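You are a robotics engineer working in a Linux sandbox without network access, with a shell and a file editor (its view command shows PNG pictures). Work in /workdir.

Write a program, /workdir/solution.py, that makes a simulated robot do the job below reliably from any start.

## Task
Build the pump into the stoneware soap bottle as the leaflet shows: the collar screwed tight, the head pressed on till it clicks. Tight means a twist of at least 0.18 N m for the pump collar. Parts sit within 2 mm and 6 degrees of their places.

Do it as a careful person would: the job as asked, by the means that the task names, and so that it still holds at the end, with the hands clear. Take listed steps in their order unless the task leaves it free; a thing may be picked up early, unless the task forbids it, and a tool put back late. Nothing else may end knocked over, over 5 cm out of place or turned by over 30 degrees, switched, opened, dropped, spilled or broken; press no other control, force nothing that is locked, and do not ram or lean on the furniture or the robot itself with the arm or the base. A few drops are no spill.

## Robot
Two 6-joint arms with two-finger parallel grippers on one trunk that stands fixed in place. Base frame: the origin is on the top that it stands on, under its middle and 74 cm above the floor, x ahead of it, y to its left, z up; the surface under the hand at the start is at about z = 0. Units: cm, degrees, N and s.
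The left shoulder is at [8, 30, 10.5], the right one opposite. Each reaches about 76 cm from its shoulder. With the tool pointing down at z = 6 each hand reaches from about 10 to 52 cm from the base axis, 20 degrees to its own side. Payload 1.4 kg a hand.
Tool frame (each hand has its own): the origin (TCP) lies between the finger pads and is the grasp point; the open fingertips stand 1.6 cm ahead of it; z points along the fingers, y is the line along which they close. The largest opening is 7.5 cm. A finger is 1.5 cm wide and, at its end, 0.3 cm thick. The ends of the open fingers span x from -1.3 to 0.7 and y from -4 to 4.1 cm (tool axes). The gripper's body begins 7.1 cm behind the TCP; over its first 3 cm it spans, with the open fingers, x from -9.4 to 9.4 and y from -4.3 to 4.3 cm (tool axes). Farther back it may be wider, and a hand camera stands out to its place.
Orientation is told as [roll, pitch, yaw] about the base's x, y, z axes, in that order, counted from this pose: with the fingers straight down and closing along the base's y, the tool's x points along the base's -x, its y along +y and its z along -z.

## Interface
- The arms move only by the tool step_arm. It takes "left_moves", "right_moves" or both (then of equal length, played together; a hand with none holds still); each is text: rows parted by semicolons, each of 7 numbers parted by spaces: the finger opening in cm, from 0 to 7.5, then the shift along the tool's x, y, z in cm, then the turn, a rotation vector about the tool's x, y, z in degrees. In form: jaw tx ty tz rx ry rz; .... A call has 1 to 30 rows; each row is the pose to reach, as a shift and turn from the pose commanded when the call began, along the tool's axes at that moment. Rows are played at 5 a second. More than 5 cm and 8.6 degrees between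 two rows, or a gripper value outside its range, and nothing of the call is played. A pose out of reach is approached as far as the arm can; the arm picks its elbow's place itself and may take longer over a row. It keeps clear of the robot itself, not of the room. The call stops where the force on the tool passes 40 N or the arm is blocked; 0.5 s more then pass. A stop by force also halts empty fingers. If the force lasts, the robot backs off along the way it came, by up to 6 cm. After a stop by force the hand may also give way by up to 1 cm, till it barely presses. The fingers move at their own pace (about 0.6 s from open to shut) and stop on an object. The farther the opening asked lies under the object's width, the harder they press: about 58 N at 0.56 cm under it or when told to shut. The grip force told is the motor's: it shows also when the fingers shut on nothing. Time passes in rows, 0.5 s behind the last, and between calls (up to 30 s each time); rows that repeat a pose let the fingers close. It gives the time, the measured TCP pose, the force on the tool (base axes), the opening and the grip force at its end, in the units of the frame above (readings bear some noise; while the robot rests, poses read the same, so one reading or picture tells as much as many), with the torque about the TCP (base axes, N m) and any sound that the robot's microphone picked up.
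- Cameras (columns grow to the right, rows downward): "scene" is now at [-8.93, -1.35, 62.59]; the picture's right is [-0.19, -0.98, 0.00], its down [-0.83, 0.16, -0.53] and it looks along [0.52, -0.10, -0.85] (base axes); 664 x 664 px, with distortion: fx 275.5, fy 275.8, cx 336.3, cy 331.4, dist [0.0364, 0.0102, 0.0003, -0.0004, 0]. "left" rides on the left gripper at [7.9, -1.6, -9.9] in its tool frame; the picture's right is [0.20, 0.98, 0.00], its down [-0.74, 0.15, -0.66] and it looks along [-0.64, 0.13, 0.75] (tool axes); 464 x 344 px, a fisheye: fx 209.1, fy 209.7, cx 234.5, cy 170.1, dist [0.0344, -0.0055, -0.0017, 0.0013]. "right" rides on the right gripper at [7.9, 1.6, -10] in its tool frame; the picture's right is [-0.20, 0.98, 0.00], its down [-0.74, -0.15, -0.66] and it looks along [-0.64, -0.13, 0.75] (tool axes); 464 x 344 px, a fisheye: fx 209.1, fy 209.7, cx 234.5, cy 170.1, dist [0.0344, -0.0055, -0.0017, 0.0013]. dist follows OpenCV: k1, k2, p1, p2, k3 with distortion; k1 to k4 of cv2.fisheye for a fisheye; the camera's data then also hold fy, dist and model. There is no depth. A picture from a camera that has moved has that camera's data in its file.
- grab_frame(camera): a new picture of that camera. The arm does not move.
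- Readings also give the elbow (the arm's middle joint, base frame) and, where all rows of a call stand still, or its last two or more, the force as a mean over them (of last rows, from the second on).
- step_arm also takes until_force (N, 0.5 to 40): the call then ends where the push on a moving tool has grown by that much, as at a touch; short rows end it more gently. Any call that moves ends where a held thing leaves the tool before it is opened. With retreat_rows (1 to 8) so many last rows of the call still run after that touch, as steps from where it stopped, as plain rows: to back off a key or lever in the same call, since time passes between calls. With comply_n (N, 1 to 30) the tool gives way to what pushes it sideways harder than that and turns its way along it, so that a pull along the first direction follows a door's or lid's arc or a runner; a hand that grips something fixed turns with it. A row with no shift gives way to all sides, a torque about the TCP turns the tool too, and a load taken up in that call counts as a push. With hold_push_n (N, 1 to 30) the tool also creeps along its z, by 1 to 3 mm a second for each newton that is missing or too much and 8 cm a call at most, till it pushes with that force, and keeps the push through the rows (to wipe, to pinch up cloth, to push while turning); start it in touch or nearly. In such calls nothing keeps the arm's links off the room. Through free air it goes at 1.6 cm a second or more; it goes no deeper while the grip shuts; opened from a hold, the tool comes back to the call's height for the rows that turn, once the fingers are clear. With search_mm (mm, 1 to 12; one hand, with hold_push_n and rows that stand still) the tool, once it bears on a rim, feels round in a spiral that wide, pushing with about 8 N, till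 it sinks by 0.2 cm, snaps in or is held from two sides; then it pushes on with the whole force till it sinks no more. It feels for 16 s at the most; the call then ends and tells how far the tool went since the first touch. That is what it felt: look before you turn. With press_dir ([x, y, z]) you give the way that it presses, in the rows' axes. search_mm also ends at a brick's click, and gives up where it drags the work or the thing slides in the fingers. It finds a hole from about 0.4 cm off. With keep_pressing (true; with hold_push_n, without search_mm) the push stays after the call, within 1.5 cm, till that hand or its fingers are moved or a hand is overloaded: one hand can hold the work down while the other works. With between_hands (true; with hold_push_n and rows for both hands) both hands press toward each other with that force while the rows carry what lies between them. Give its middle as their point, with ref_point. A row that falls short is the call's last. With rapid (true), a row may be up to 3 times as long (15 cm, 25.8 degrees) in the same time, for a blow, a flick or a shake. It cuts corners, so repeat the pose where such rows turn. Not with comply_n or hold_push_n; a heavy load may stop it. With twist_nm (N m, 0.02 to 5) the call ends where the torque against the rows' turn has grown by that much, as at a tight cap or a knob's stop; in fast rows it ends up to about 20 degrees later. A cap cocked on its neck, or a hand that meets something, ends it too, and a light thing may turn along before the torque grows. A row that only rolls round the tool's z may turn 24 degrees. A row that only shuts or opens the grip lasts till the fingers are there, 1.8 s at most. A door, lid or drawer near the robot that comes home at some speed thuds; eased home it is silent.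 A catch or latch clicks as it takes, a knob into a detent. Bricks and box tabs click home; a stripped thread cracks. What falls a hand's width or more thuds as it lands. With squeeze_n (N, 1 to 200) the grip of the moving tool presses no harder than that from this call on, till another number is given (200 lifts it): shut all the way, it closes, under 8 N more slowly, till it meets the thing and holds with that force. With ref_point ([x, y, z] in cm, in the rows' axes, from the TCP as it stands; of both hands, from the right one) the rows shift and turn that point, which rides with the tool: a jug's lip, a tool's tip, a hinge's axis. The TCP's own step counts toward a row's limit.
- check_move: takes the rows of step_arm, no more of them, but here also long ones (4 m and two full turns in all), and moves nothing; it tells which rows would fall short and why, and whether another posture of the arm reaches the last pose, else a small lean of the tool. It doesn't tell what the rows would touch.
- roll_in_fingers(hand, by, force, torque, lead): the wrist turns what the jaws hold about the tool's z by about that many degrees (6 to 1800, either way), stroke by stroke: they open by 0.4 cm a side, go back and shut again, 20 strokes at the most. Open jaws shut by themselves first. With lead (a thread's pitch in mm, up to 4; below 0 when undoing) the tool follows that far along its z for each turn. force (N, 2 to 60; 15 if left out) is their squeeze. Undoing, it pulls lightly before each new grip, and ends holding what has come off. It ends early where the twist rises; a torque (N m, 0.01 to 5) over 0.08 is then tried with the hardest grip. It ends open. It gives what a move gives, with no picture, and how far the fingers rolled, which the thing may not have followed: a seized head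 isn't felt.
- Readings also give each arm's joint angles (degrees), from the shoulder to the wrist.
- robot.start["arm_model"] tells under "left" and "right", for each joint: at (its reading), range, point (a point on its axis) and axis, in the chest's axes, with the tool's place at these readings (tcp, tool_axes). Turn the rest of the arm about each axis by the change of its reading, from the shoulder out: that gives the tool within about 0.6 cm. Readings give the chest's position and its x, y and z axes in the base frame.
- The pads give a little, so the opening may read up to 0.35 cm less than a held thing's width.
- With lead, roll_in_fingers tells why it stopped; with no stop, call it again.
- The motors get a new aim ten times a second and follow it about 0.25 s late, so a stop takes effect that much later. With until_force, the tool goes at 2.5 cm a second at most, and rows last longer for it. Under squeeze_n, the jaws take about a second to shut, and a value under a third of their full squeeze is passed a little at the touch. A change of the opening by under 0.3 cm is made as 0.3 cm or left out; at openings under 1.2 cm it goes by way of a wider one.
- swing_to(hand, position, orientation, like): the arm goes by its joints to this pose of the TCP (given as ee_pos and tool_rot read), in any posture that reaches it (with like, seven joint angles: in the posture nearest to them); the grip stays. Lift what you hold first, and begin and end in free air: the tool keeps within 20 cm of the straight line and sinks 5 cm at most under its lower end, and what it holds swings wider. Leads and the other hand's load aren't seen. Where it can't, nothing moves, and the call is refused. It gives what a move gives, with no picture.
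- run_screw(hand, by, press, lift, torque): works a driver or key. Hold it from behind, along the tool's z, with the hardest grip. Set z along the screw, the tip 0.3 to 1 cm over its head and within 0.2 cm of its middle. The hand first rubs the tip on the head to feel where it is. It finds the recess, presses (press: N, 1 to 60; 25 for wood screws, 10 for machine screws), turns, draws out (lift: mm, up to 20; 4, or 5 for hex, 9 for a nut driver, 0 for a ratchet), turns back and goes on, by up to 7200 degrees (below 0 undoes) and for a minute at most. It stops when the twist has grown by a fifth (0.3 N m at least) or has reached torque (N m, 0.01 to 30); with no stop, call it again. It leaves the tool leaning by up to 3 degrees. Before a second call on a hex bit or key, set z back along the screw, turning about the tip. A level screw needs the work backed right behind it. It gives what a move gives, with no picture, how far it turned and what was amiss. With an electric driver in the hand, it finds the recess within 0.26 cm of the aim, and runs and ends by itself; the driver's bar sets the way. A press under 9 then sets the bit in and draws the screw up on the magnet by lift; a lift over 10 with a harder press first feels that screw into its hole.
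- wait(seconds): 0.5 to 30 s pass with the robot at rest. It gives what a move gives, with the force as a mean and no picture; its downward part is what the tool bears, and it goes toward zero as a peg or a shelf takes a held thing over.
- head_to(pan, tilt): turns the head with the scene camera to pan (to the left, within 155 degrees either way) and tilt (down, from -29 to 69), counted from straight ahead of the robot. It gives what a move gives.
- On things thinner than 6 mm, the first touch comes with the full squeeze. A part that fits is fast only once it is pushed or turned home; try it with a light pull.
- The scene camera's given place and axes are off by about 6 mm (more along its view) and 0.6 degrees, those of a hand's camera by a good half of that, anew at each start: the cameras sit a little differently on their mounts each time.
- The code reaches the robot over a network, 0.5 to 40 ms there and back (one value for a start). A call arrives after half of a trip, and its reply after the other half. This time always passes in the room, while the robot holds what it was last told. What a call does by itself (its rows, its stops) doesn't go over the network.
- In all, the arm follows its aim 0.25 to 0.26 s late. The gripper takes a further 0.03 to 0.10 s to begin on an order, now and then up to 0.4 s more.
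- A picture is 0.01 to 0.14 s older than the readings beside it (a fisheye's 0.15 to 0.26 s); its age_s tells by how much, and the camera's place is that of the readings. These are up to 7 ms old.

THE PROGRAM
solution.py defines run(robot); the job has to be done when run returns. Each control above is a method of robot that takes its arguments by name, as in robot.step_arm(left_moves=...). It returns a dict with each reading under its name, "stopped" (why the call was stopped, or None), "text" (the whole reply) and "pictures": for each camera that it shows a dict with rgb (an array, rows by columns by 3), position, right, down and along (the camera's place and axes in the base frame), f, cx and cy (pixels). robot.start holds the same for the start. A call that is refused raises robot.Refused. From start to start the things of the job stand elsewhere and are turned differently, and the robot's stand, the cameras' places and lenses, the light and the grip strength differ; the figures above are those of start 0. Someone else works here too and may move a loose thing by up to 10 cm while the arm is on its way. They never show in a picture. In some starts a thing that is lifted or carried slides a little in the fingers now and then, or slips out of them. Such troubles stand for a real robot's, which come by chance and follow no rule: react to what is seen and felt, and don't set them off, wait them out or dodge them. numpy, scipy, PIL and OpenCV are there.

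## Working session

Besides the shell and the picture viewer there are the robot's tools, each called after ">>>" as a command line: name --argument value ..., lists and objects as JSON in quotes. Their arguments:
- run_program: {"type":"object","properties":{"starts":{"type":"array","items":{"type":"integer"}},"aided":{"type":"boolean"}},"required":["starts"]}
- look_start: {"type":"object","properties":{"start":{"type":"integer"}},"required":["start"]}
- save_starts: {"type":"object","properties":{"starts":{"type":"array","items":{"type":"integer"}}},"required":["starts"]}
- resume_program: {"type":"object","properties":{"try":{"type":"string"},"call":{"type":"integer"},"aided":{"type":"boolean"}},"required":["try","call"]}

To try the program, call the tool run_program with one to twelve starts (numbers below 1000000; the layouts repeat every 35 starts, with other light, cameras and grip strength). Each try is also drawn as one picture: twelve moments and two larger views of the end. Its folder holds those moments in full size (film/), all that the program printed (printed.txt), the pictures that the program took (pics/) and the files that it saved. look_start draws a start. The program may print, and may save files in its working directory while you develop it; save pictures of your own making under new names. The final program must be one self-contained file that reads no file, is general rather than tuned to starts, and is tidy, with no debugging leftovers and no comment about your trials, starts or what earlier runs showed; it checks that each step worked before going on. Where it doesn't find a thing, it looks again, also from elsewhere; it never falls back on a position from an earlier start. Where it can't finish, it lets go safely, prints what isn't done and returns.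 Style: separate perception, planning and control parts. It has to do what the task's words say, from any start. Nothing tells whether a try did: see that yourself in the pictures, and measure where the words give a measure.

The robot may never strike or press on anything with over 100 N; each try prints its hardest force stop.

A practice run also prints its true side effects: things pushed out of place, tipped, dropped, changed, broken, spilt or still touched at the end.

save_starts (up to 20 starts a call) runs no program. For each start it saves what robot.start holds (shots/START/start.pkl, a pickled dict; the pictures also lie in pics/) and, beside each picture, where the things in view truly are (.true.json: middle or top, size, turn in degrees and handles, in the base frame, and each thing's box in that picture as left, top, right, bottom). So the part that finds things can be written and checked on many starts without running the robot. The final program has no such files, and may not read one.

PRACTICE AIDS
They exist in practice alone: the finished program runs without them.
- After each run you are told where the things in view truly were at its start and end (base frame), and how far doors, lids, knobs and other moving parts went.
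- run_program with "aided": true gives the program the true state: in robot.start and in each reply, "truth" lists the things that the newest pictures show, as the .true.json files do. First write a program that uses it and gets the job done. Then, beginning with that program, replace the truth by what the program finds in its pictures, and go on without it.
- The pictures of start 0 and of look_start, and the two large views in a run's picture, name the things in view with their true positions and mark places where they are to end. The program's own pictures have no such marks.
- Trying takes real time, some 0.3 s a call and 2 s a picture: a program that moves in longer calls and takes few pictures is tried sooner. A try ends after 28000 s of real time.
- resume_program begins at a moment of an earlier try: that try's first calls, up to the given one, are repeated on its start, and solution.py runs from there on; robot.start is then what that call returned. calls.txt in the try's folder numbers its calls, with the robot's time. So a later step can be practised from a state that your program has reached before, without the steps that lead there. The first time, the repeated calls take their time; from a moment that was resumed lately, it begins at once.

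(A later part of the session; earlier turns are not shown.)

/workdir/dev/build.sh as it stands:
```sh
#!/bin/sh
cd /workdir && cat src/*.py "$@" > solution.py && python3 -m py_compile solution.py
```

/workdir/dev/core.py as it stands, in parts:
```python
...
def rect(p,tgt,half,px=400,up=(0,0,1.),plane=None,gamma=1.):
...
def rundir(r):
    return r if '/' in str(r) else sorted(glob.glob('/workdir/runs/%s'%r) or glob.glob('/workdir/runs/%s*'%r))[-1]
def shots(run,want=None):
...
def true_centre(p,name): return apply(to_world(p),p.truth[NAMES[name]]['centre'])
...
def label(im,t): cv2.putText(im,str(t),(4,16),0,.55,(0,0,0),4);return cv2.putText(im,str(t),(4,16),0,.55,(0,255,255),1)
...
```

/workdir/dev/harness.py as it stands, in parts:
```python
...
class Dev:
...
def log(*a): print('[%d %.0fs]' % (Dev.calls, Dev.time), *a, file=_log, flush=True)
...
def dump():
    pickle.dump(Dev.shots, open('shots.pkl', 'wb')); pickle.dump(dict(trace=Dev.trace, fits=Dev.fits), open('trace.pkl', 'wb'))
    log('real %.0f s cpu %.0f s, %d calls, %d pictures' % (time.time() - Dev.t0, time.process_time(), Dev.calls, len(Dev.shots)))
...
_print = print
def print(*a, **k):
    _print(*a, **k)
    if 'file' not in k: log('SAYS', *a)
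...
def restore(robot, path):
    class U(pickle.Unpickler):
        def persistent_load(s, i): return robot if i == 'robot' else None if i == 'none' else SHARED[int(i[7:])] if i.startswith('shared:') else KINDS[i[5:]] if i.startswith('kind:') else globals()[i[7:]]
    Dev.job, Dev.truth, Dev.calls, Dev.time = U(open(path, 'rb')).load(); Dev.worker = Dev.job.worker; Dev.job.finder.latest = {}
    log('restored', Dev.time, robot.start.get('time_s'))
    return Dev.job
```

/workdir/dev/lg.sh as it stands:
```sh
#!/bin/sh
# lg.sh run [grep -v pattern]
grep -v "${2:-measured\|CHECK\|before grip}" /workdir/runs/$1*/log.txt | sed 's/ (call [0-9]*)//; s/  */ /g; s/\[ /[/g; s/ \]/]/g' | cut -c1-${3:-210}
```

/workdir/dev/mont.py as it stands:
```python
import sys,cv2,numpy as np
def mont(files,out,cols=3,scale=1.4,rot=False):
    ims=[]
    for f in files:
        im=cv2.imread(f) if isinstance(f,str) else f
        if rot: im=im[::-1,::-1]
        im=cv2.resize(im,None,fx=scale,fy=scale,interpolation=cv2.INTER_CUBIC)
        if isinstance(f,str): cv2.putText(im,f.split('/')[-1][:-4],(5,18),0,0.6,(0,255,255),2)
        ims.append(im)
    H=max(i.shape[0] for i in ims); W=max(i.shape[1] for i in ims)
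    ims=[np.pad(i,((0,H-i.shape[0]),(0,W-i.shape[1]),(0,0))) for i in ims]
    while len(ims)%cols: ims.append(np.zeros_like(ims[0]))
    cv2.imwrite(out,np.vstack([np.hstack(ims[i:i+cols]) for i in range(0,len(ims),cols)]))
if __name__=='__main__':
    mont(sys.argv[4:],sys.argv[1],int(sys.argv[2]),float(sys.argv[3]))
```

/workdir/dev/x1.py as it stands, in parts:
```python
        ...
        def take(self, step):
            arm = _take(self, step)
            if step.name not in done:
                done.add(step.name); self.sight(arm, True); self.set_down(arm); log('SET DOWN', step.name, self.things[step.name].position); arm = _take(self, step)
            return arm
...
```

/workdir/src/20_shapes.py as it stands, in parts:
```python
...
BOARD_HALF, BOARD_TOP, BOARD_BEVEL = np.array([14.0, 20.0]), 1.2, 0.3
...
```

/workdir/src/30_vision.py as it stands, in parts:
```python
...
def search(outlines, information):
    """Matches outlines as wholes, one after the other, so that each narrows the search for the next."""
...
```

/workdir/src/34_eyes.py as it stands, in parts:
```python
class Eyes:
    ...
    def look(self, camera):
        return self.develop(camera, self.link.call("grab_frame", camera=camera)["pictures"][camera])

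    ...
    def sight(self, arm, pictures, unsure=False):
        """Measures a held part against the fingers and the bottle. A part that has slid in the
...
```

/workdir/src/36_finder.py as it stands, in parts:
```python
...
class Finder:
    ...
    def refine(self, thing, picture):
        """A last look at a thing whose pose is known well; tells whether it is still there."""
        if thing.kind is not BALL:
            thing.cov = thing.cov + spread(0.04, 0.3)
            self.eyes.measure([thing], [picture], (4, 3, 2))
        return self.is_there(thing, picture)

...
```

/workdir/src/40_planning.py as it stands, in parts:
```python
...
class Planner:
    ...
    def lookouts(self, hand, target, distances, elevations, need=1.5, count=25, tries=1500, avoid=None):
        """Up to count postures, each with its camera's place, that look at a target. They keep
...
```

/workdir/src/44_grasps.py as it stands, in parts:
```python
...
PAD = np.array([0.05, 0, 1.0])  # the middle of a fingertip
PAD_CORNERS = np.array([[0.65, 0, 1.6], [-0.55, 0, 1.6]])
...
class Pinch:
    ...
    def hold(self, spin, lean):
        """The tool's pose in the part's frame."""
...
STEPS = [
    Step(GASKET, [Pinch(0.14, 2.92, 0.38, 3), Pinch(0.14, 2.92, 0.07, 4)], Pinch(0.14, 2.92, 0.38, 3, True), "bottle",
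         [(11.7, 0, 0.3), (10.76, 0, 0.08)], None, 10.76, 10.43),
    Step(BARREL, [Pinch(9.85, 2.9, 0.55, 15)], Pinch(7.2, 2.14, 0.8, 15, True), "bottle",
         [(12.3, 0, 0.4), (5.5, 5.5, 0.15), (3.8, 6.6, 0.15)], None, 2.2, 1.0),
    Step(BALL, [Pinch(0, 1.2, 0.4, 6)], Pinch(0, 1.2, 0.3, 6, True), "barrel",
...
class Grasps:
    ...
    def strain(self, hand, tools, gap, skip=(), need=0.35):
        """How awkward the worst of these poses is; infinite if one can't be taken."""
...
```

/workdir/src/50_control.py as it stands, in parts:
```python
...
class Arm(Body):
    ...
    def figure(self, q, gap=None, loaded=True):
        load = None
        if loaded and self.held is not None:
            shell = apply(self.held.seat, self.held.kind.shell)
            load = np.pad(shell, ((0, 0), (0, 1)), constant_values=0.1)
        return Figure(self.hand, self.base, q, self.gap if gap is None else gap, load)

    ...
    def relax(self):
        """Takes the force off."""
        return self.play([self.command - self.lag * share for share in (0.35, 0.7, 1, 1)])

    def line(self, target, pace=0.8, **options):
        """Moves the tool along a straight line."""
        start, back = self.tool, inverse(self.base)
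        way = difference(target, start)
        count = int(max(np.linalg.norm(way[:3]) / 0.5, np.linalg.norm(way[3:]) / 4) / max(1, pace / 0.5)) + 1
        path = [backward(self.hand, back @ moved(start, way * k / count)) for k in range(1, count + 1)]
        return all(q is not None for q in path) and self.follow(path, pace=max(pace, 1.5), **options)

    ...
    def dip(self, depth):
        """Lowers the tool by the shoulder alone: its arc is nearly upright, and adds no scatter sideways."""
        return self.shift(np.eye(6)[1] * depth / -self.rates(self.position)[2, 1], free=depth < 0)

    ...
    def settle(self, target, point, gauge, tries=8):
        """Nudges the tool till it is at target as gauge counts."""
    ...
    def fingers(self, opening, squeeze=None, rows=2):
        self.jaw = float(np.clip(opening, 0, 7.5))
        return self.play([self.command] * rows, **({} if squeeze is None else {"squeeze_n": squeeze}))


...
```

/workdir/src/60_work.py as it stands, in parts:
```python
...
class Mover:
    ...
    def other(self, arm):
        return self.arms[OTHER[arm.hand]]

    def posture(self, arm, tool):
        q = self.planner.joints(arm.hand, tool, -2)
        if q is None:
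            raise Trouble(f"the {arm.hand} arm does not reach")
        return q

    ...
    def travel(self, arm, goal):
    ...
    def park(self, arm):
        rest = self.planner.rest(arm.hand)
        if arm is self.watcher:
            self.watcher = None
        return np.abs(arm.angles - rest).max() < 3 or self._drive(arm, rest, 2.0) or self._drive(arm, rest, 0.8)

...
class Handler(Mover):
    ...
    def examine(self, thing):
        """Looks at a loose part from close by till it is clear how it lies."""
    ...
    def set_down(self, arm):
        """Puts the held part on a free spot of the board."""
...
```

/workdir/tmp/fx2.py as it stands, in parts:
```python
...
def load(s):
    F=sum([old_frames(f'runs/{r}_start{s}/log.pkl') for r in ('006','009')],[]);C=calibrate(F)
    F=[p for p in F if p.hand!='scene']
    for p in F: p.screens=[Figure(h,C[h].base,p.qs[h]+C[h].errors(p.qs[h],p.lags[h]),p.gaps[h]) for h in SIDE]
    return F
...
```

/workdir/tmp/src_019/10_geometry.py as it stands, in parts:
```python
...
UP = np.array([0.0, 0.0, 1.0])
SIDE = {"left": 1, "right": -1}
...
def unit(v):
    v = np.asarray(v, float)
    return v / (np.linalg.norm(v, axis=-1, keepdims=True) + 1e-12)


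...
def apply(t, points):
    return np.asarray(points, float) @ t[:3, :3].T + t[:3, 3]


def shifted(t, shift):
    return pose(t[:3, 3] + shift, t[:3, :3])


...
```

View /workdir/tmp/o.png

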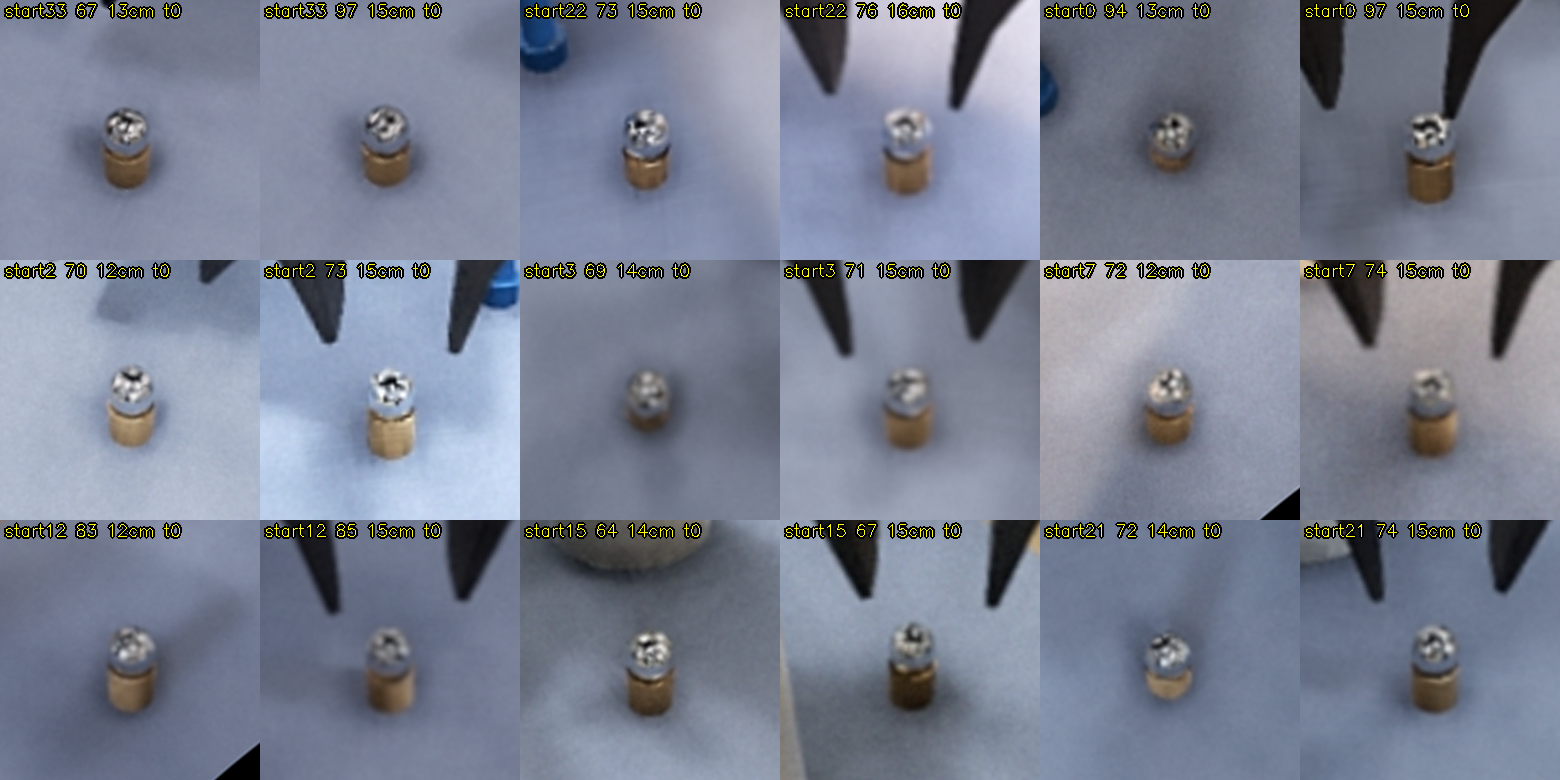

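```bash
cd /workdir; sh dev/lg.sh 021_start22 "CHECK\|tighten\|stroke" 200 | awk -F'[[ ]' '$2>=262' | cut -c1-190; echo; sh dev/lg.sh 021_start19 "CHECK\|tighten\|stroke" 200 | awk -F'[[ ]' '$2>=40 && $2<=100' | cut -c1-170
```

```text
[272 486s] measured #37 pics [136] | bottle 0.07/197 t0.0 err [1.26 0.89 0.] | gasket 0.00/44 t0.6 err [1.3 0.75 -0.07] | barrel 0.08/103 t0.2 err [1.28 0.88 -0.04]
[274 488s] NOTE step_arm stopped in row 6 (right hand): the held thing left the tool; the commanded pose is now the measured one ['heard: thud', 'stopped in row 6 (right hand): the held thin
[274 488s] SAYS the spring slipped out of the fingers
[285 505s] found spring fit 0.64 at [28.92 7.7 2.16] t98 err [26.97 52.74 1.31] T90
[289 514s] rival spring score 2.86 fit 0.55 t34 -> t31 support 0.32
[289 514s] rival spring score 2.79 fit 0.55 t83 -> t90 support 0.29
[289 514s] rival spring score 2.55 fit 0.53 t88 -> t90 support 0.30
[289 514s] measured #38 pics [142] | spring 0.37/54 t30.7 err [27.57 52.87 1.82] T90
[292 519s] rival spring score 5.80 fit 0.54 t24 -> t0 support 0.38
[292 519s] rival spring score 5.62 fit 0.53 t98 -> t90 support 0.30
[292 519s] measured #39 pics [142, 144] | spring 0.43/104 t0.2 err [27.5 53.02 1.6] T90
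[292 519s] WAY spring cost 9.2 left 0 lean 0 open 2.75 cpu 91
[296 530s] measured #40 pics [146] | spring 0.00/0 t0.2 err [27.5 53.02 1.6] T90
[296 530s] fill spring 0.0 0.0
[305 541s] before grip spring pad off [0.06 0. -0.02] gap 2.7 q [-52. 13. 20. 58. -0. 102.] lag [-0.69 -0.02 0.13 0.24 -0.08 0.17]
[307 546s] SAYS the fingers did not get hold of the spring
[307 546s] SAYS the spring could not be fitted
[315 562s] SAYS Not done: spring, piston, collar, head
[315 562s] END TRUE bottle origin [0. 0. 0.] tilt 0 yaw 117.0 bottle [32.0, 9.1, 6.4] tilt 0 yaw 117.0
[315 562s] END TRUE gasket origin [0. 0. 10.46] tilt 0 yaw -73.0 bottle [32.0, 9.1, 6.4] tilt 0 yaw 117.0
[315 562s] END TRUE barrel origin [0. 0. 1.] tilt 0 yaw 111.0 bottle [32.0, 9.1, 6.4] tilt 0 yaw 117.0
[315 562s] END TRUE ball origin [-1.3 -0.8 7.6] tilt 47 yaw -150.0 bottle [32.0, 9.1, 6.4] tilt 0 yaw 117.0
[315 562s] END TRUE spring origin [-30.4 -54.5 -1.6] tilt 90 yaw 46.0 bottle [32.0, 9.1, 6.4] tilt 0 yaw 117.0
[315 562s] END TRUE piston origin [-9.6 -7.4 0.01] tilt 0 yaw -100.0 bottle [32.0, 9.1, 6.4] tilt 0 yaw 117.0
[315 562s] END TRUE collar origin [9.6 -21.8 0.04] tilt 0 yaw 7.0 bottle [32.0, 9.1, 6.4] tilt 0 yaw 117.0
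[315 562s] END TRUE head origin [1.3 -28.8 -1.2] tilt 180 yaw -82.0 bottle [32.0, 9.1, 6.4] tilt 0 yaw 117.0
[315 562s] real 832 s cpu 92 s, 315 calls, 148 pictures

[43 84s] measured #1 pics [28] | gasket 0.67/102 t0.3 err [0.06 0.08 -0.02]
[43 84s] fill gasket 0.9464067 0.3511647
[45 87s] before grip gasket pad off [0.02 0.07 -0.07] gap 4.16 q [-5. -4. 43. 56. -15. -80.] lag [0.28 0.42 0.11 -0.05 -0.29 -0.14]
[46 90s] gripped gasket pad off [0.01 0.09 -0.09] gap 2.83 q [-5. -4. 43. 56. -15. -80.] lag [0.25 0.45 0.05 -0.04 -0.3 -0.04]
[48 92s] measured #2 pics [29] | bottle 0.00/0 t0.0 err [-0.2 0.08 -0.] | gasket 0.95/104 t1.1 err [0.28 0.16 0.08]
[55 104s] SET DOWN gasket [26.41 9.94 1.6]
[58 108s] rival gasket score 1.69 fit 0.76 t0 -> t0 support 0.98
[58 108s] measured #3 pics [32] | gasket 0.98/118 t0.1 err [-0.04 0.07 -0.06]
[58 108s] WAY gasket cost 2.0 right 1 lean 53 open 4.22 cpu 29
[64 124s] measured #4 pics [35] | gasket 0.88/103 t0.5 err [-0.06 0.1 -0.07]
[64 124s] fill gasket 0.9804314 0.8763557
[69 130s] before grip gasket pad off [-0.02 -0.07 -0.09] gap 4.21 q [76. 17. 30. 2. -34. 33.] lag [-0.03 0.06 0.01 -0.01 0.04 0.01]
[71 135s] SAYS the fingers did not get hold of the gasket
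[77 146s] found gasket fit 0.67 at [26.27 10.22 1.19] t0 err [-0.32 0.18 -0.08]
[80 152s] rival gasket score 1.95 fit 0.81 t0 -> t0 support 0.97
[80 152s] measured #5 pics [39] | gasket 0.97/111 t0.4 err [-0. 0.21 -0.05]
[80 152s] WAY gasket cost 1.9 right 1 lean 53 open 4.22 cpu 35
[86 167s] measured #6 pics [42] | gasket 0.88/102 t0.5 err [-0.04 0.18 -0.08]
[86 167s] fill gasket 0.9861087 0.8848507
[91 174s] before grip gasket pad off [0.07 0.02 -0.04] gap 4.26 q [76. 18. 29. 2. -35. 33.] lag [0.05 0.1 0.06 -0.03 0.02 0.01]
[93 179s] SAYS the fingers did not get hold of the gasket
[100 192s] found gasket fit 0.65 at [26.31 10.2 1.19] t0 err [-0.38 0.27 -0.08]
```

```bash
cd /workdir; python3 - <<'E'
import pickle,sys
sys.path.insert(0,'dev')
for r,a,b in (('021_start0',46,52),('021_start19',66,72),('021_start19',88,96),('021_start22',303,308)):
    T=pickle.load(open('runs/%s/trace.pkl'%r,'rb'))['trace']
    print(r,[(c,{h[0]:v[4] for h,v in d.items()}) for c,n,d in T if a<=c<=b])
E
for r in runs/021_start* runs/020*; do grep -h "gripped gasket\|before grip gasket" $r/log.txt | head -2 | cut -c1-90; done; sed -n 1,80p src/10_geometry.py | grep -n "FINGER\|JOINT" ; grep -n -A12 "^FINGER_TIP" src/*.py
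```

```text
021_start0 [(46, {'l': 4.24, 'r': 1.42}), (47, {'l': 4.24, 'r': 1.42}), (48, {'l': 4.24, 'r': 1.42}), (49, {'l': 0.47, 'r': 1.42}), (50, {'l': 4.27, 'r': 1.42}), (51, {'l': 4.27, 'r': 1.42}), (52, {'l': 4.27, 'r': 1.42})]
021_start19 [(66, {'l': 3.95, 'r': 4.21}), (67, {'l': 3.95, 'r': 4.21}), (68, {'l': 3.95, 'r': 4.21}), (69, {'l': 3.95, 'r': 4.21}), (70, {'l': 3.95, 'r': 1.66}), (71, {'l': 3.95, 'r': 4.26}), (72, {'l': 3.95, 'r': 4.26})]
021_start19 [(88, {'l': 3.95, 'r': 4.26}), (89, {'l': 3.95, 'r': 4.26}), (90, {'l': 3.95, 'r': 4.26}), (91, {'l': 3.95, 'r': 4.26}), (92, {'l': 3.95, 'r': 1.51}), (93, {'l': 3.95, 'r': 4.21}), (94, {'l': 3.95, 'r': 4.21}), (95, {'l': 3.95, 'r': 4.21}), (96, {'l': 3.95, 'r': 4.21})]
021_start22 [(303, {'l': 2.7, 'r': 1.2}), (304, {'l': 2.7, 'r': 1.2}), (305, {'l': 2.7, 'r': 1.2}), (306, {'l': 0.0, 'r': 1.2}), (307, {'l': 2.8, 'r': 1.2}), (308, {'l': 2.8, 'r': 1.2})]
[48 81s] before grip gasket pad off [0.   0.06 0.04] gap 4.24 q [-38.   3.  33.  34.  -9. 
[80 139s] before grip gasket pad off [-0.04  0.02 -0.05] gap 4.22 q [ 70.  19.  26.   1. -
[49 93s] before grip gasket pad off [0.06 0.03 0.09] gap 4.19 q [ 59.  15.  17.  49.  10. 
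[50 96s] gripped gasket pad off [-0.04  0.09  0.11] gap 2.94 q [ 59.  15.  17.  49.  10. -
[49 93s] before grip gasket pad off [0.03 0.08 0.03] gap 4.21 q [-31.  -3.  38.  33.  -5. 
[50 96s] gripped gasket pad off [-0.02  0.01  0.05] gap 2.91 q [-31.  -3.  38.  33.  -5.  
[45 87s] before grip gasket pad off [ 0.02  0.07 -0.07] gap 4.16 q [ -5.  -4.  43.  56. -1
[46 90s] gripped gasket pad off [ 0.01  0.09 -0.09] gap 2.83 q [ -5.  -4.  43.  56. -15. -
[55 105s] before grip gasket pad off [-0.05 -0.02 -0.11] gap 4.22 q [ 53.  31.  -5.  55.  
[56 108s] gripped gasket pad off [-0.07 -0.   -0.07] gap 2.85 q [ 53.  31.  -5.  55.  21. 
[47 84s] before grip gasket pad off [-0.03 -0.02 -0.01] gap 4.17 q [ 60.  33.  -8.  59.  1
[48 88s] gripped gasket pad off [ 0.13  0.03 -0.03] gap 2.83 q [ 60.  33.  -8.  59.  13. -
[49 92s] before grip gasket pad off [-0.08 -0.05 -0.08] gap 4.22 q [-50.  -5.  39.  45. -1
[50 96s] gripped gasket pad off [-0.08 -0.05 -0.07] gap 2.85 q [-50.  -5.  39.  46. -10.  
[52 93s] before grip gasket pad off [-0.02 -0.04  0.03] gap 4.21 q [ 58.  18.  13.  60.  1
[53 96s] gripped gasket pad off [-0.08  0.01  0.02] gap 2.83 q [ 58.  18.  13.  60.  15. -
[49 86s] before grip gasket pad off [-0.    0.01  0.04] gap 4.21 q [-52.  -3.  36.  46. -1
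[50 89s] gripped gasket pad off [-0.02 -0.07  0.16] gap 2.83 q [-52.  -3.  36.  46. -10.  
[47 98s] before grip gasket pad off [-0.04  0.06 -0.01] gap 4.22 q [-26.  -5.  39.  46.  -
[48 101s] gripped gasket pad off [-0.01 -0.01 -0.03] gap 2.84 q [-26.  -5.  39.  46.  -9. 
[54 93s] before grip gasket pad off [ 0.2  -0.14  0.02] gap 4.2 q [-42.   8.  25.  55. -14
[55 96s] gripped gasket pad off [ 0.09 -0.04  0.  ] gap 2.84 q [-42.   8.  25.  56. -14.  
[49 87s] before grip gasket pad off [-0.    0.05  0.04] gap 4.19 q [ 66.  25.   2.  58.  1
[50 90s] gripped gasket pad off [-0.03  0.05 -0.13] gap 2.92 q [ 66.  25.   2.  58.  14. -
src/20_shapes.py:152:FINGER_TIP = [(1.38, -0.43, 0.65, 0, 0.29), (-1.0, -2.56, 0.65, 0.05, 0.69)]
src/20_shapes.py-153-FINGER_ROOT = [(-1.0, -2.56, 0.65, 0.05, 0.69), (-4.0, -5.25, 0.65, 0.26, 1.87)]
src/20_shapes.py-154-FINGER_HULLS = [loft(*FINGER_TIP), loft(*FINGER_ROOT, (-5.7, -9.5, 0.65, 0.3, 2.25))]
src/20_shapes.py-155-PALM_HULL = loft((-5.5, -9.7, 0.7, -4.6, 4.6), (-8.6, -9.7, 0.7, -4.6, 4.6))
src/20_shapes.py-156-
src/20_shapes.py-157-
src/20_shapes.py-158-def gripper_spheres(hand, gap):
src/20_shapes.py-159-    finger = FINGER_SPHERES + [0, gap / 2, 0, 0]
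src/20_shapes.py-160-    wide = max(4.4, gap / 2 + 2.3) - 1.5
src/20_shapes.py-161-    camera = [7.9, -1.6 * SIDE[hand], -10.7]
src/20_shapes.py-162-    return np.vstack([finger, finger * [1, -1, 1, 1], rod([-4.4, 0, -9.5], [-4.4, 0, -18], 3.1, 4),
src/20_shapes.py-163-                      *[rod([x, -wide, -6.9], [x, wide, -6.9], 1.9, 4) for x in (-8, -5.7, -3.4, -1.1)],
src/20_shapes.py-164-                      rod([0, 0, -11.6], camera, 0.8, 6), [[*camera, 1.7]]])
```

```bash
cd /workdir; ls runs/021_start19/*.pkl runs/021_start0/*.pkl; sed -n 140,195p src/20_shapes.py; grep -n "def tool_axes" -A6 src/10_geometry.py; grep -n "JOINT_LOW\|JOINT_HIGH" src/10_geometry.py | head -3
```

```text
runs/021_start0/shots.pkl
runs/021_start0/state_115.pkl
runs/021_start0/state_215.pkl
runs/021_start0/state_258.pkl
runs/021_start0/state_319.pkl
runs/021_start0/state_37.pkl
runs/021_start0/state_474.pkl
runs/021_start0/state_579.pkl
runs/021_start0/state_703.pkl
runs/021_start0/state_783.pkl
runs/021_start0/trace.pkl
runs/021_start19/shots.pkl
runs/021_start19/state_36.pkl
runs/021_start19/trace.pkl


def finger_spheres():
    rows = []
    for z, back in ((1.45, -0.7), (1.05, -1.1), (0.6, -1.55), (0.1, -2.0), (-0.5, -2.6), (-1.2, -3.3),
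                    (-2.0, -4.1), (-2.9, -5.1), (-3.9, -7.0), (-5.2, -9.7)):
        r = np.interp(z, [-4.5, -1.0, 1.4], [1.05, 0.36, 0.15])
        rows.append(rod([back + r, r, z], [0.68 - r, r, z], r, int((0.68 - back) / max(0.45, 1.3 * r)) + 1))
    return np.vstack(rows)


FINGER_SPHERES = finger_spheres()
FINGER_TIP = [(1.38, -0.43, 0.65, 0, 0.29), (-1.0, -2.56, 0.65, 0.05, 0.69)]
FINGER_ROOT = [(-1.0, -2.56, 0.65, 0.05, 0.69), (-4.0, -5.25, 0.65, 0.26, 1.87)]
FINGER_HULLS = [loft(*FINGER_TIP), loft(*FINGER_ROOT, (-5.7, -9.5, 0.65, 0.3, 2.25))]
PALM_HULL = loft((-5.5, -9.7, 0.7, -4.6, 4.6), (-8.6, -9.7, 0.7, -4.6, 4.6))


def gripper_spheres(hand, gap):
    finger = FINGER_SPHERES + [0, gap / 2, 0, 0]
    wide = max(4.4, gap / 2 + 2.3) - 1.5
    camera = [7.9, -1.6 * SIDE[hand], -10.7]
    return np.vstack([finger, finger * [1, -1, 1, 1], rod([-4.4, 0, -9.5], [-4.4, 0, -18], 3.1, 4),
                      *[rod([x, -wide, -6.9], [x, wide, -6.9], 1.9, 4) for x in (-8, -5.7, -3.4, -1.1)],
                      rod([0, 0, -11.6], camera, 0.8, 6), [[*camera, 1.7]]])


class Figure:
    """An arm as it stands at joint angles q, as spheres; `load` adds spheres in the tool's frame."""

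    def __init__(self, hand, base, q, gap, load=None):
        points, axes, tool = chain(hand, q)
        points, axes = apply(base, points), axes @ base[:3, :3].T
        self.tool, self.gap = base @ tool, gap
        hand_part = gripper_spheres(hand, gap)
        if load is not None:
            hand_part = np.vstack([load, hand_part])
        hand_part[:, :3] = apply(self.tool, hand_part[:, :3])
        self.links = np.vstack([rod(points[4] + axes[4] * 3.5, points[4] + axes[4] * 6.5, 3.5, 2),
                                rod(points[2], points[3], 4.2, 7), rod(points[3], points[4], 3.6, 3)[1:]])
        self.spheres = np.vstack([hand_part, self.links])
        self.upper_arm = rod(points[1], points[2], 5.0, 6)

    def hides(self, eye, points, margin=0.0):
        local_eye, local = apply(inverse(self.tool), eye), apply(inverse(self.tool), points)
        swell = margin * np.linalg.norm(local_eye)
        hidden = PALM_HULL.hides(local_eye, local, 0.1 + swell)
        for flip in ([1, 1, 1], [1, -1, 1]):
            for hull in FINGER_HULLS:
                hidden |= hull.hides(local_eye * flip - [0, self.gap / 2, 0],
                                     local * flip - [0, self.gap / 2, 0], 0.06 + swell)
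        bulky = np.vstack([self.spheres[self.spheres[:, 3] > 2], self.spheres[-12:-11], self.upper_arm])
        bulky = bulky[np.linalg.norm(bulky[:, :3] - eye, axis=1) > bulky[:, 3] + 0.5]
        ahead = unit(points - eye) @ (bulky[:, :3] - eye).T
        crossed = (((bulky[:, :3] - eye) ** 2).sum(1) - ahead ** 2 < (bulky[:, 3] + swell) ** 2) & (ahead > 0)
        return hidden | (crossed & (ahead < np.linalg.norm(points - eye, axis=-1, keepdims=True))).any(-1)
172:def tool_axes(azimuth, lean):
173-    """Tool pointing down with its back (-x) towards azimuth; a positive lean swings the
174-    fingers that way and the camera under the hand, a negative one the camera over it."""
175-    return rot_z(azimuth) @ rot_y(-lean) @ TOOL_DOWN
116:JOINT_LOW = np.array([-148.0, -88, -88, -88, -88, -118])
117:JOINT_HIGH = np.array([148.0, 118, 85, 88, 88, 118])
164:    return -99.0 if q is None else min((q - JOINT_LOW).min(), (JOINT_HIGH - q).min())
```

```bash
cd /workdir; cat src/30_vision.py
```

```text
# ======================================================================================
# PERCEPTION 1: pictures, and fitting known shapes to their edges
# ======================================================================================


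def spread(shift, turn):
    """Covariance of a pose with these deviations in cm and degrees."""
    return np.diag(np.r_[np.ones(3) * shift, np.ones(3) * turn] ** 2)


class Body:
    """Something with a pose. It may ride on a carrier: `seat` is then its pose on that, and
    `cov` says how well the seat is known."""

    carrier = None

    @property
    def pose(self):
        return self.seat if self.carrier is None else self.carrier.pose @ self.seat

    @pose.setter
    def pose(self, at):
        self.seat = at if self.carrier is None else inverse(self.carrier.pose) @ at

    @property
    def position(self):
        return self.pose[:3, 3]

    def ride(self, carrier):
        at, self.carrier = self.pose, carrier
        self.pose = at

    def carriers(self):
        return [self] if self.carrier is None else [self, *self.carrier.carriers()]


class Picture(Body):
    """A picture with its lens and the camera's pose."""

    def __init__(self, data):
        self.rgb = np.ascontiguousarray(data["rgb"], np.float32)
        self.focal = np.array([data["f"], data["fy"]])
        self.centre = np.array([data["cx"], data["cy"]])
        self.dist = data["dist"]
        self.fisheye = data["model"] == "fisheye"
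        u, _, vt = np.linalg.svd(np.column_stack([data["right"], data["down"], data["along"]]))
        self.pose = pose(data["position"], u @ vt)
        self.cov = spread(0.8, 0.8)
        self.camera = self.backdrop = None
        self.screens, self.bottles = [], []  # the arms and the bottle as they stood for it

    @property
    def eye(self):
        return self.pose[:3, 3]

    def _lens(self, p):
        k = self.dist
        if self.fisheye:
            r = np.hypot(p[..., 0], p[..., 1]) + 1e-9
            t = np.arctan2(r, p[..., 2])
            return p[..., :2] * (t * np.polyval([k[3], k[2], k[1], k[0], 1], t * t) / r)[..., None]
        x, y = np.moveaxis(p[..., :2] / np.maximum(p[..., 2:], 1e-3), -1, 0)
        r2 = x * x + y * y
        gain = np.polyval([k[4], k[1], k[0], 1], r2)
        return np.stack([x * gain + 2 * k[2] * x * y + k[3] * (r2 + 2 * x * x),
                         y * gain + 2 * k[3] * x * y + k[2] * (r2 + 2 * y * y)], -1)

    def project(self, points):
        return self._lens((points - self.eye) @ self.pose[:3, :3]) * self.focal + self.centre

    def covers(self, pixels, border=3):
        inside = ((pixels > border) & (pixels < np.array(self.rgb.shape[1::-1]) - 1 - border)).all(-1)
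        if self.fisheye:
            inside &= np.linalg.norm(pixels - self.centre, axis=-1) < 231 - border
        return inside

    def sees(self, points, margin=0.0):
        """Which points are in the picture and not behind the robot's arms, nor within margin (radians) of them."""
        seen = self.covers(self.project(points))
        for screen in self.screens:
            seen[seen] = ~screen.hides(self.eye, points[seen], margin)
        return seen

    def sample(self, pixels, image=None):
        image = self.rgb if image is None else image
        flat = np.clip(pixels, -9, 9999).reshape(-1, 2).astype(np.float32)
        rows = np.resize(flat, (len(flat) // 1024 + 1, 1024, 2)) if len(flat) else np.zeros((1, 1, 2), np.float32)
        values = cv2.remap(image, rows, None, cv2.INTER_LINEAR, borderMode=cv2.BORDER_REPLICATE)
        return values.reshape(-1, *image.shape[2:])[:len(flat)].reshape(pixels.shape[:-1] + image.shape[2:])

    def across(self, points, normals, offsets):
        """Colours along the normals of an outline, at these offsets in pixels: on three lines side by side."""
        start = self.project(points)
        size = np.linalg.norm(points - self.eye, axis=1, keepdims=True) / self.focal[0]
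        out = self.project(points + normals * size) - start
        line = start[:, None] + offsets[:, None] * out[:, None]
        side = unit(out[:, None, ::-1] * [1, -1])
        return np.array([self.sample(line + k * side) for k in (-1, 0, 1)])


class Thing(Body):
    """Something of a known kind."""

    def __init__(self, kind, at, cov=None):
        self.kind, self.pose = kind, np.array(at, float)
        self.cov = spread(0.5, 10) if cov is None else cov
        self.points = self.support = 0

    @property
    def axis(self):
        return self.pose[:3, 2]

    def distance(self, points):
        local = apply(inverse(self.pose), points)
        return np.min([solid.distance(local) for solid in self.kind.solids], axis=0)

    def hides(self, eye, points, swell=-0.025):
        """Which points lie behind this thing, grown by swell, as seen from eye."""
        rays = unit(eye - points)
        middle = apply(self.pose, self.kind.middle) - points
        ahead = (middle * rays).sum(-1)
        near = (np.linalg.norm(middle - ahead[..., None] * rays, axis=-1) < self.kind.radius + swell) \
            & (ahead > -self.kind.radius)
        points, rays = points[near], rays[near]
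        way = np.maximum(ahead[near] - self.kind.radius, 0.12)
        inside = np.zeros(len(way), bool)
        for _ in range(16):
            gap = self.distance(points + way[:, None] * rays)
            inside |= gap < swell
            way += np.maximum(gap, 0.1)
        near[near] = inside
        return near

    def outline(self, picture, others=(), spacing=2.0):
        """The visible points of the outline in a picture, and their normals."""
        step = spacing * np.linalg.norm(picture.eye - self.position) / picture.focal[0]
        eye = apply(inverse(self.pose), picture.eye)
        points, normals = map(np.vstack, zip(*[solid.outline(eye, step) for solid in self.kind.solids]))
        points, normals = apply(self.pose, points), normals @ self.pose[:3, :3].T
        probes = points + normals * 0.04
        seen = picture.sees(probes)
        for thing in (self, *others):
            seen[seen] = ~thing.hides(picture.eye, probes[seen])
        return points[seen], normals[seen]


class Edges:
    """The edges that a picture has near a thing's outline, and how clear they are (0 to 1).
    `rates` tells by how many pixels each point of the outline moves out as the bodies move."""

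    def __init__(self, thing, picture, reach, bodies=(), screens=()):
        self.thing, self.reach = thing, reach
        self.points, normals = thing.outline(picture, screens)
        offsets = np.arange(-reach - 2.5, reach + 2.6, 0.5)
        lines = picture.across(self.points, normals, offsets)
        self.colours, self.offsets = lines.mean(0), offsets[5:-5]
        tone = np.sqrt(self.colours + 10)
        slope = np.linalg.norm(tone[:, 2:] - tone[:, :-2], axis=2)
        peak = slope[:, 4:-4]
        self.clear = peak / (peak + thing.kind.contrast) * (peak >= np.maximum(slope[:, 3:-5], slope[:, 5:-3]))
        self.clear *= thing.kind.borders(self.colours[:, 1:-9], self.colours[:, 9:-1])
        slant = np.linalg.norm(np.sqrt(lines[2] + 10) - np.sqrt(lines[0] + 10), axis=2)[:, 5:-5] / 2
        self.clear /= 1 + (slant / (0.4 * peak + 0.08)) ** 4
        scale = picture.focal[0] / np.linalg.norm(self.points - picture.eye, axis=1, keepdims=True)
        moving = thing.carriers()
        self.rates = np.hstack([np.zeros((len(scale), 0))] + [
            np.hstack([normals, np.cross(self.points - body.position, normals) * RAD]) * scale
            * ((body in moving) - (body is picture)) for body in bodies])

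    def nearest(self, guess, width):
        """For each point, how far out the best edge near the guess lies, and how clear it is."""
        best = (self.clear * np.exp(-0.4 * ((self.offsets - np.c_[guess]) / width) ** 2)).argmax(1)
        rows = np.arange(len(best))
        change = np.diff(self.colours[rows[:, None], best[:, None] + np.arange(2, 9)], axis=1)
        weight = np.maximum((change * unit(change[:, 2] + change[:, 3])[:, None]).sum(2), 0) ** 2 + 1e-9
        return self.offsets[best] + weight @ np.arange(-1.25, 1.3, 0.5) / weight.sum(1), self.clear[rows, best]

    def likeliest(self, step, cov):
        """The shift of the whole outline, of those that cov allows round step, that meets most edges."""
        modes, sizes, _ = np.linalg.svd(self.rates @ np.linalg.cholesky(cov), full_matrices=False)
        pixels = np.minimum(sizes / np.sqrt(len(modes)), self.reach / 2)
        modes, pixels = (modes * np.sqrt(len(modes)) * pixels)[:, pixels > 0.2], pixels[pixels > 0.2]
        best, start = np.zeros((1, len(pixels))), self.rates @ step
        random, widest = np.random.default_rng(0), int(np.clip(150 * np.prod(1 + pixels), 200, 8000))
        for count, scatter, blur, keep in ((widest, 1.3, 1.4, 40), (60, 1.2, 1.0, 12), (60, 0.5, 0.8, 4), (60, 0.2, 0.7, 1)):
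            scatter = scatter if count == widest else np.minimum(scatter / pixels, 0.5)
            tried = np.vstack([best, *(best + scatter * random.normal(size=(count, *best.shape)))])
            table = np.pad(self.clear, ((0, 0), (6, 6)))
            table = np.max([np.roll(table, k, 1) * np.exp(-(k / blur) ** 2 / 8) for k in range(-5, 6)], axis=0)
            stride = 1 + len(modes) // (120 if count == widest else 300)
            rows = np.arange(0, len(modes), stride)
            cells = ((start[rows] + tried @ modes[rows].T + self.reach) * 2 + 6.5).astype(int)
            score = table[rows, np.clip(cells, 0, table.shape[1] - 1)].sum(1) * stride
            best = tried[np.argsort((tried ** 2).sum(1) - score)[:keep]]
        return start + modes @ best[0]


def weigh(clear, misses, width):
    return 1.5 * clear ** 2 / (1 + (misses / width) ** 2) ** 1.5


def search(outlines, information):
    """Matches outlines as wholes, one after the other, so that each narrows the search for the next."""
    pull, matches = np.zeros(len(information)), []
    for edges in outlines:
        cov = np.linalg.inv(information)
        guess = edges.likeliest(cov @ pull, cov)
        offsets, clear = edges.nearest(guess, 1.2)
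        weighted = edges.rates.T * weigh(clear, offsets - guess, 1.0) / 4
        information, pull = information + weighted @ edges.rates, pull + weighted @ offsets
        matches.append((offsets, clear))
    return matches, np.linalg.solve(information, pull)


def fit(things, pictures, reaches=(6, 3, 2, 2), others=()):
    """Moves things and cameras, each within its covariance, till outlines lie on edges.
    Each thing is told its `support`: the share of its outline that was found."""
    bodies = sorted([*things, *pictures], key=lambda body: len(body.carriers()))
    seats = [body.seat for body in bodies]
    prior = block_diag(*[np.linalg.inv(body.cov + 1e-10 * np.eye(6)) for body in bodies])
    for thing in things:
        thing.points = thing.support = 0
    for reach in reaches:
        outlines = [Edges(thing, picture, reach, bodies,
                          [other for other in (*things, *others) if other is not thing and other.kind.opaque])
                    for thing in things for picture in pictures]
        outlines = [edges for edges in outlines if len(edges.points)]
        if not outlines:
            return
        if reach > 3:
            (matches, step), widths = search(outlines, prior), [1.5, 1.2, 1.0, 1.0]
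        else:
            matches, step = [edges.nearest(0, reach) for edges in outlines], np.zeros(len(prior))
            widths = np.array([1.0, 0.6, 0.4, 0.3, 0.3]) * reach
        offsets, clear = np.hstack(matches)
        rates = np.vstack([edges.rates for edges in outlines])
        away = np.concatenate([difference(body.pose, body.pose @ inverse(body.seat) @ seat)
                               for body, seat in zip(bodies, seats)])
        for width in widths:
            weighted = rates.T * weigh(clear, offsets - rates @ step, width)
            information = weighted @ rates + prior
            step = np.linalg.solve(information, weighted @ offsets - prior @ away)
        for body, twist in zip(bodies, step.reshape(-1, 6)):
            body.pose = moved(body.pose, twist)
    cov = np.linalg.inv(information)
    for i, body in enumerate(bodies):
        body.cov = cov[6 * i:6 * i + 6, 6 * i:6 * i + 6]
    found = (np.abs(offsets - rates @ step) < 0.9) & (clear > 0.3)
    for thing in things:
        own = np.concatenate([np.full(len(edges.points), edges.thing is thing) for edges in outlines])
        thing.points, thing.support = own.sum(), found[own].sum() / (own.sum() + 3)
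```

```bash
cd /workdir; cat > dev/x2.py <<'E'

RESUME = '/workdir/runs/021_start19/state_36.pkl'
def run(robot):
    try:
        job = restore(robot, RESUME); W = job.worker; step = STEPS[0]; Dev.tag = 'x'
        arm = W.take(step); W.sight(arm, True); W.set_down(arm)
        thing = W.things['gasket']
        for lean, squeeze, depth in ((0, 4, 0.3), (15, 4, 0.3), (0, 10, 0.5), (-20, 4, 0.3), (53, 10, 0.3)):
            W.examine(thing)
            pinch = step.pinches[1]
            opts = []
            for hand in SIDE:
                for spin in range(0, 360, 15):
                    tool = thing.pose @ pinch.hold(spin, lean)
                    s = W.grasps.strain(hand, [tool, shifted(tool, UP * 2.5)], 4.2, [thing], 0.1)
                    if s < np.inf: opts.append((s, hand, spin))
            if not opts: log('no option', lean); continue
            s, hand, spin = min(opts); arm = W.arms[hand]; other = W.other(arm); hold = pinch.hold(spin, lean)
            tool = thing.pose @ hold
            figs = [arm.figure(W.posture(arm, shifted(tool, UP * z)), 4.2) for z in (0, 3)]
            W.park(other)
            arm.fingers(4.2, 200); W.travel(arm, W.posture(arm, shifted(tool, UP * 2.5)))
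            spots = W.planner.lookouts(other.hand, thing.position, (11, 18), (15, 35), 1.5, 30, 4000, figs)
            if spots:
                W.travel(other, max(spots, key=lambda sp: abs(unit(sp[1] - thing.position) @ tool[:3, 0]) + .3 * abs(unit(sp[1] - thing.position) @ tool[:3, 1]) - np.linalg.norm(sp[1] - thing.position) / 15)[0])
            W.finder.refine(thing, W.eyes.look(hand)); tool = thing.pose @ hold
            def snap(what):
                W.eyes.look(other.hand); W.eyes.look(hand)
                log('X', lean, what, 'pic', len(Dev.shots) - 2, 'gap', arm.gap, 'corners z', apply(arm.tool, PAD_CORNERS)[:, 2] - BOARD_TOP, 'F', arm.force, 'lag', arm.lag, Dev.truth['neck gasket']['centre'], Dev.truth['neck gasket']['tilt'], Dev.truth['neck gasket']['size'])
            arm.line(shifted(tool, UP * 0.35)); arm.settle(tool, PAD, W.GRIP_GAUGE); snap('settled')
            arm.dip(depth); snap('dipped'); arm.relax()
            arm.fingers(0, squeeze, 8); snap('shut')
            arm.line(shifted(arm.tool, UP * 0.5)); snap('lifted')
            arm.dip(0.4); arm.fingers(4.2, 200, 4); arm.line(shifted(arm.tool, UP * 4))
    except Exception:
        log(traceback.format_exc()); _print(traceback.format_exc()[-700:])
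    finally: dump()
E
sh dev/build.sh dev/harness.py dev/x2.py
```

```text
(no output)
```

>>> resume_program --try "021_start19" --call 36 --aided true

```text
start 19: the program ran to its end; ended at 293 s after 160 calls; force stops 0; side effects: none; picture: runs/022_start19/film.png
truly, at the start (base frame, cm): stoneware bottle middle [34.8, 3.8, 6.4], turned -102.0 degrees; neck gasket middle [27.6, 19.5, 2.3], turned -100.0 degrees; pump barrel middle [40.3, -2.4, 2.2], turned 32.0 degrees; valve ball middle [24.5, 4.3, 2.9], turned -100.0 degrees; pump spring middle [37.0, 25.3, 2.3], turned 136.0 degrees; pump piston middle [28.7, 0.6, 3.0], turned 105.0 degrees; pump collar middle [43.7, 12.0, 2.7], turned 126.0 degrees; pump head middle [20.4, 26.3, 1.3], turned 114.0 degrees; blue work board middle [31.8, 11.2, 2.4], turned -100.0 degrees; soap pump leaflet middle [64.0, 2.5, 13.3], turned -81.0 degrees; salts carton middle [54.5, 65.5, 1.0], turned -175.0 degrees
truly, at the end (base frame, cm): stoneware bottle middle [34.8, 3.8, 6.4], turned -102.0 degrees; neck gasket middle [21.8, -0.8, 1.4], turned -75.0 degrees; pump barrel middle [40.3, -2.4, 2.2], turned 32.0 degrees; valve ball middle [24.5, 4.3, 2.9], turned -100.0 degrees; pump spring middle [37.0, 25.3, 2.3], turned 136.0 degrees; pump piston middle [28.7, 0.6, 3.0], turned 105.0 degrees; pump collar middle [43.7, 12.0, 2.7], turned 126.0 degrees; pump head middle [20.4, 26.3, 1.3], turned 114.0 degrees; blue work board middle [31.8, 11.2, 2.4], turned -100.0 degrees; soap pump leaflet middle [64.0, 2.5, 13.3], turned -81.0 degrees
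```

```bash
cd /workdir; sh dev/lg.sh 022_start19 "CHECK\|rival\|fill" 200 | grep " X \|measured\|no opt\|NOTE"; cat > tmp/x2.py <<'E'
import sys; sys.path.insert(0,'/workdir/dev')
from core import *
import re
L=[l for l in open(rundir(sys.argv[1])+'/log.txt') if ' X ' in l]
ims=[]
for l in L:
    k=int(re.search(r'pic (\d+)',l).group(1));p=shots(sys.argv[1],lambda i,s:i==k)[0]
    im,_=rect(p,true_centre(p,'gasket'),2.8,330,gamma=.7);ims.append(label(im,' '.join(l.split()[3:5])))
ims+=[ims[0]*0]*(-len(ims)%4)
cv2.imwrite('tmp/o.png',np.vstack([np.hstack(ims[i:i+4])[40:-70+0] if 0 else np.hstack(ims[i:i+4])[:270] for i in range(0,len(ims),4)]))
E
python3 tmp/x2.py 022_start19
```

```text
[39 67s] measured #0 pics [1] | gasket 0.69/109 t0.3 err [0.01 0.08 -0.03]
[43 77s] measured #1 pics [3] | gasket 0.81/107 t0.7 err [-0.01 0.08 -0.05]
[48 85s] measured #2 pics [4] | bottle 0.76/153 t0.0 err [-0.06 0.03 0.] | gasket 0.92/113 t1.3 err [0.09 0.07 -0.06] T2
[60 109s] measured #3 pics [8] | gasket 0.94/103 t0.6 err [-0.16 -0.13 -0.05]
[64 114s] measured #4 pics [10] | gasket 0.97/99 t0.7 err [-0.14 -0.11 -0.04]
[68 118s] X 0 settled pic 11 gap 4.21 corners z [0.15 0.16] F [-0.4 -0.4 0.4] lag [0.06 1.12 0.09 -0.72 0.19 0.09] [23.1, -1.0, 1.4] 0 [2.9, 2.9, 0.3]
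[71 120s] X 0 dipped pic 13 gap 4.21 corners z [-0.12 -0.12] F [-0.3 -0.8 -0.2] lag [0.15 1.08 0.06 -0.12 0.19 0.09] [23.1, -1.0, 1.4] 0 [2.9, 2.9, 0.3]
[75 125s] X 0 shut pic 15 gap 1.61 corners z [-0.11 -0.11] F [0.1 0.8 -0.3] lag [0.06 0.08 -0.01 0. 0.03 0.01] [23.1, -1.0, 1.4] 0 [2.9, 2.9, 0.3]
[78 126s] X 0 lifted pic 17 gap 1.61 corners z [0.04 0.04] F [0.7 0.2 -1.4] lag [-0.05 -1.54 -1.22 0.89 0.1 -0.13] [23.0, -1.1, 1.5] 0 [2.9, 2.9, 0.3]
[84 136s] measured #5 pics [20] | gasket 0.96/123 t0.6 err [-0.11 -0.03 -0.05]
[90 148s] measured #6 pics [23] | gasket 0.97/105 t0.1 err [-0.2 0.05 -0.11]
[97 156s] X 15 settled pic 24 gap 4.16 corners z [0.14 0.44] F [1. 0.4 -0.3] lag [-0.1 1.06 0.06 -0.11 0.18 0.77] [22.2, -1.2, 1.4] 0 [2.9, 2.9, 0.3]
[100 158s] X 15 dipped pic 26 gap 4.16 corners z [-0.14 0.16] F [0.5 1.7 3.7] lag [-0.12 1.03 0.04 -0.14 0.17 0.11] [22.2, -1.2, 1.4] 0 [2.9, 2.9, 0.3]
[104 164s] X 15 shut pic 28 gap 1.64 corners z [-0.12 0.17] F [-1.4 0.9 0.] lag [-0.01 0.01 0.14 -0.08 -0.01 -0.] [22.4, -1.5, 1.4] 0 [2.9, 2.9, 0.3]
[107 165s] X 15 lifted pic 30 gap 1.64 corners z [0.23 0.52] F [0.4 0.4 -2.1] lag [-0.06 -1.35 -0.86 0.59 -0.04 0.04] [22.4, -1.4, 1.7] 0 [2.9, 2.9, 0.3]
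[115 180s] measured #7 pics [34] | gasket 0.97/117 t0.5 err [-0.18 -0.01 -0.05]
[121 192s] measured #8 pics [37] | gasket 0.97/100 t0.3 err [-0.14 0.03 -0.08]
[128 200s] X 0 settled pic 38 gap 4.24 corners z [0.04 0.04] F [-0.4 -0.6 0.] lag [-0.08 -0.09 0.03 0.74 -0.1 0.72] [22.3, -1.2, 1.4] 0 [2.9, 2.9, 0.3]
[131 202s] X 0 dipped pic 40 gap 4.24 corners z [-0.15 -0.16] F [-1.5 1.6 4.1] lag [-0.08 1.48 -0.01 0.18 -0.1 0.03] [22.3, -1.2, 1.4] 0 [2.9, 2.9, 0.3]
[135 207s] X 0 shut pic 42 gap 1.53 corners z [-0.12 -0.13] F [-0.5 -0.3 -0.3] lag [0.02 0.09 0.03 0.13 -0.19 -0.] [22.2, -1.2, 1.4] 0 [2.9, 2.9, 0.3]
[138 208s] X 0 lifted pic 44 gap 1.53 corners z [0.12 0.11] F [-0.4 -0.1 -0.7] lag [0.06 -1.37 -1.45 0.81 -0.19 0.13] [22.1, -0.9, 1.6] 1 [2.9, 2.9, 0.3]
[147 229s] measured #9 pics [48] | gasket 0.97/109 t0.3 err [-0.05 -0. -0.06]
[151 234s] measured #10 pics [50] | gasket 0.97/97 t0.2 err [-0.05 0.02 -0.04]
[157 242s] X -20 settled pic 51 gap 4.21 corners z [0.36 -0.05] F [0.8 -0.5 -0.1] lag [0.48 -0.13 0.13 -0.14 0.11 0.12] [21.6, -0.3, 1.4] 0 [2.9, 2.9, 0.3]
[160 243s] X -20 dipped pic 53 gap 4.21 corners z [0.33 -0.08] F [-0.5 -2. 2.4] lag [0.19 1.6 0.01 -0.06 0.11 0.21] [21.6, -0.3, 1.4] 0 [2.9, 2.9, 0.3]
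[164 248s] X -20 shut pic 55 gap 1.69 corners z [0.34 -0.08] F [0.6 -0.5 0.6] lag [0. 0.01 0.05 -0.06 0.11 -0.09] [21.9, -0.6, 1.4] 0 [2.9, 2.9, 0.3]
[167 249s] X -20 lifted pic 57 gap 1.69 corners z [0.74 0.33] F [-0.4 -0.7 -0.8] lag [-0.12 -1.65 -0.76 0.7 0.07 -0.23] [21.9, -0.6, 1.7] 1 [2.9, 2.9, 0.3]
[173 259s] measured #11 pics [60] | gasket 0.97/113 t0.0 err [-0.09 0.01 -0.06]
[179 277s] measured #12 pics [63] | gasket 0.87/104 t0.5 err [-0.07 0.01 -0.08]
[183 280s] X 53 settled pic 64 gap 4.19 corners z [0.04 1.] F [0.3 -0.6 1.] lag [-0.06 1.04 0. -0.66 1.25 -0.15] [21.8, -0.7, 1.4] 0 [2.9, 2.9, 0.3]
[186 282s] X 53 dipped pic 66 gap 4.19 corners z [0.02 0.99] F [-1.7 -0.3 2.6] lag [0.04 1.34 -0. -0.28 -0.3 -0.05] [21.8, -0.7, 1.4] 0 [2.9, 2.9, 0.3]
[190 287s] X 53 shut pic 68 gap 1.48 corners z [0.07 1.04] F [-0.5 0.7 -0.5] lag [-0.01 0.07 0.05 0.05 0. 0.01] [21.9, -0.7, 1.4] 0 [2.9, 2.9, 0.3]
[193 288s] X 53 lifted pic 70 gap 1.48 corners z [0.39 1.36] F [0.3 0.3 -1.1] lag [-0.11 -1.44 -0.81 0.73 -0.01 -0.09] [21.9, -0.7, 1.7] 0 [2.9, 2.9, 0.3]
```

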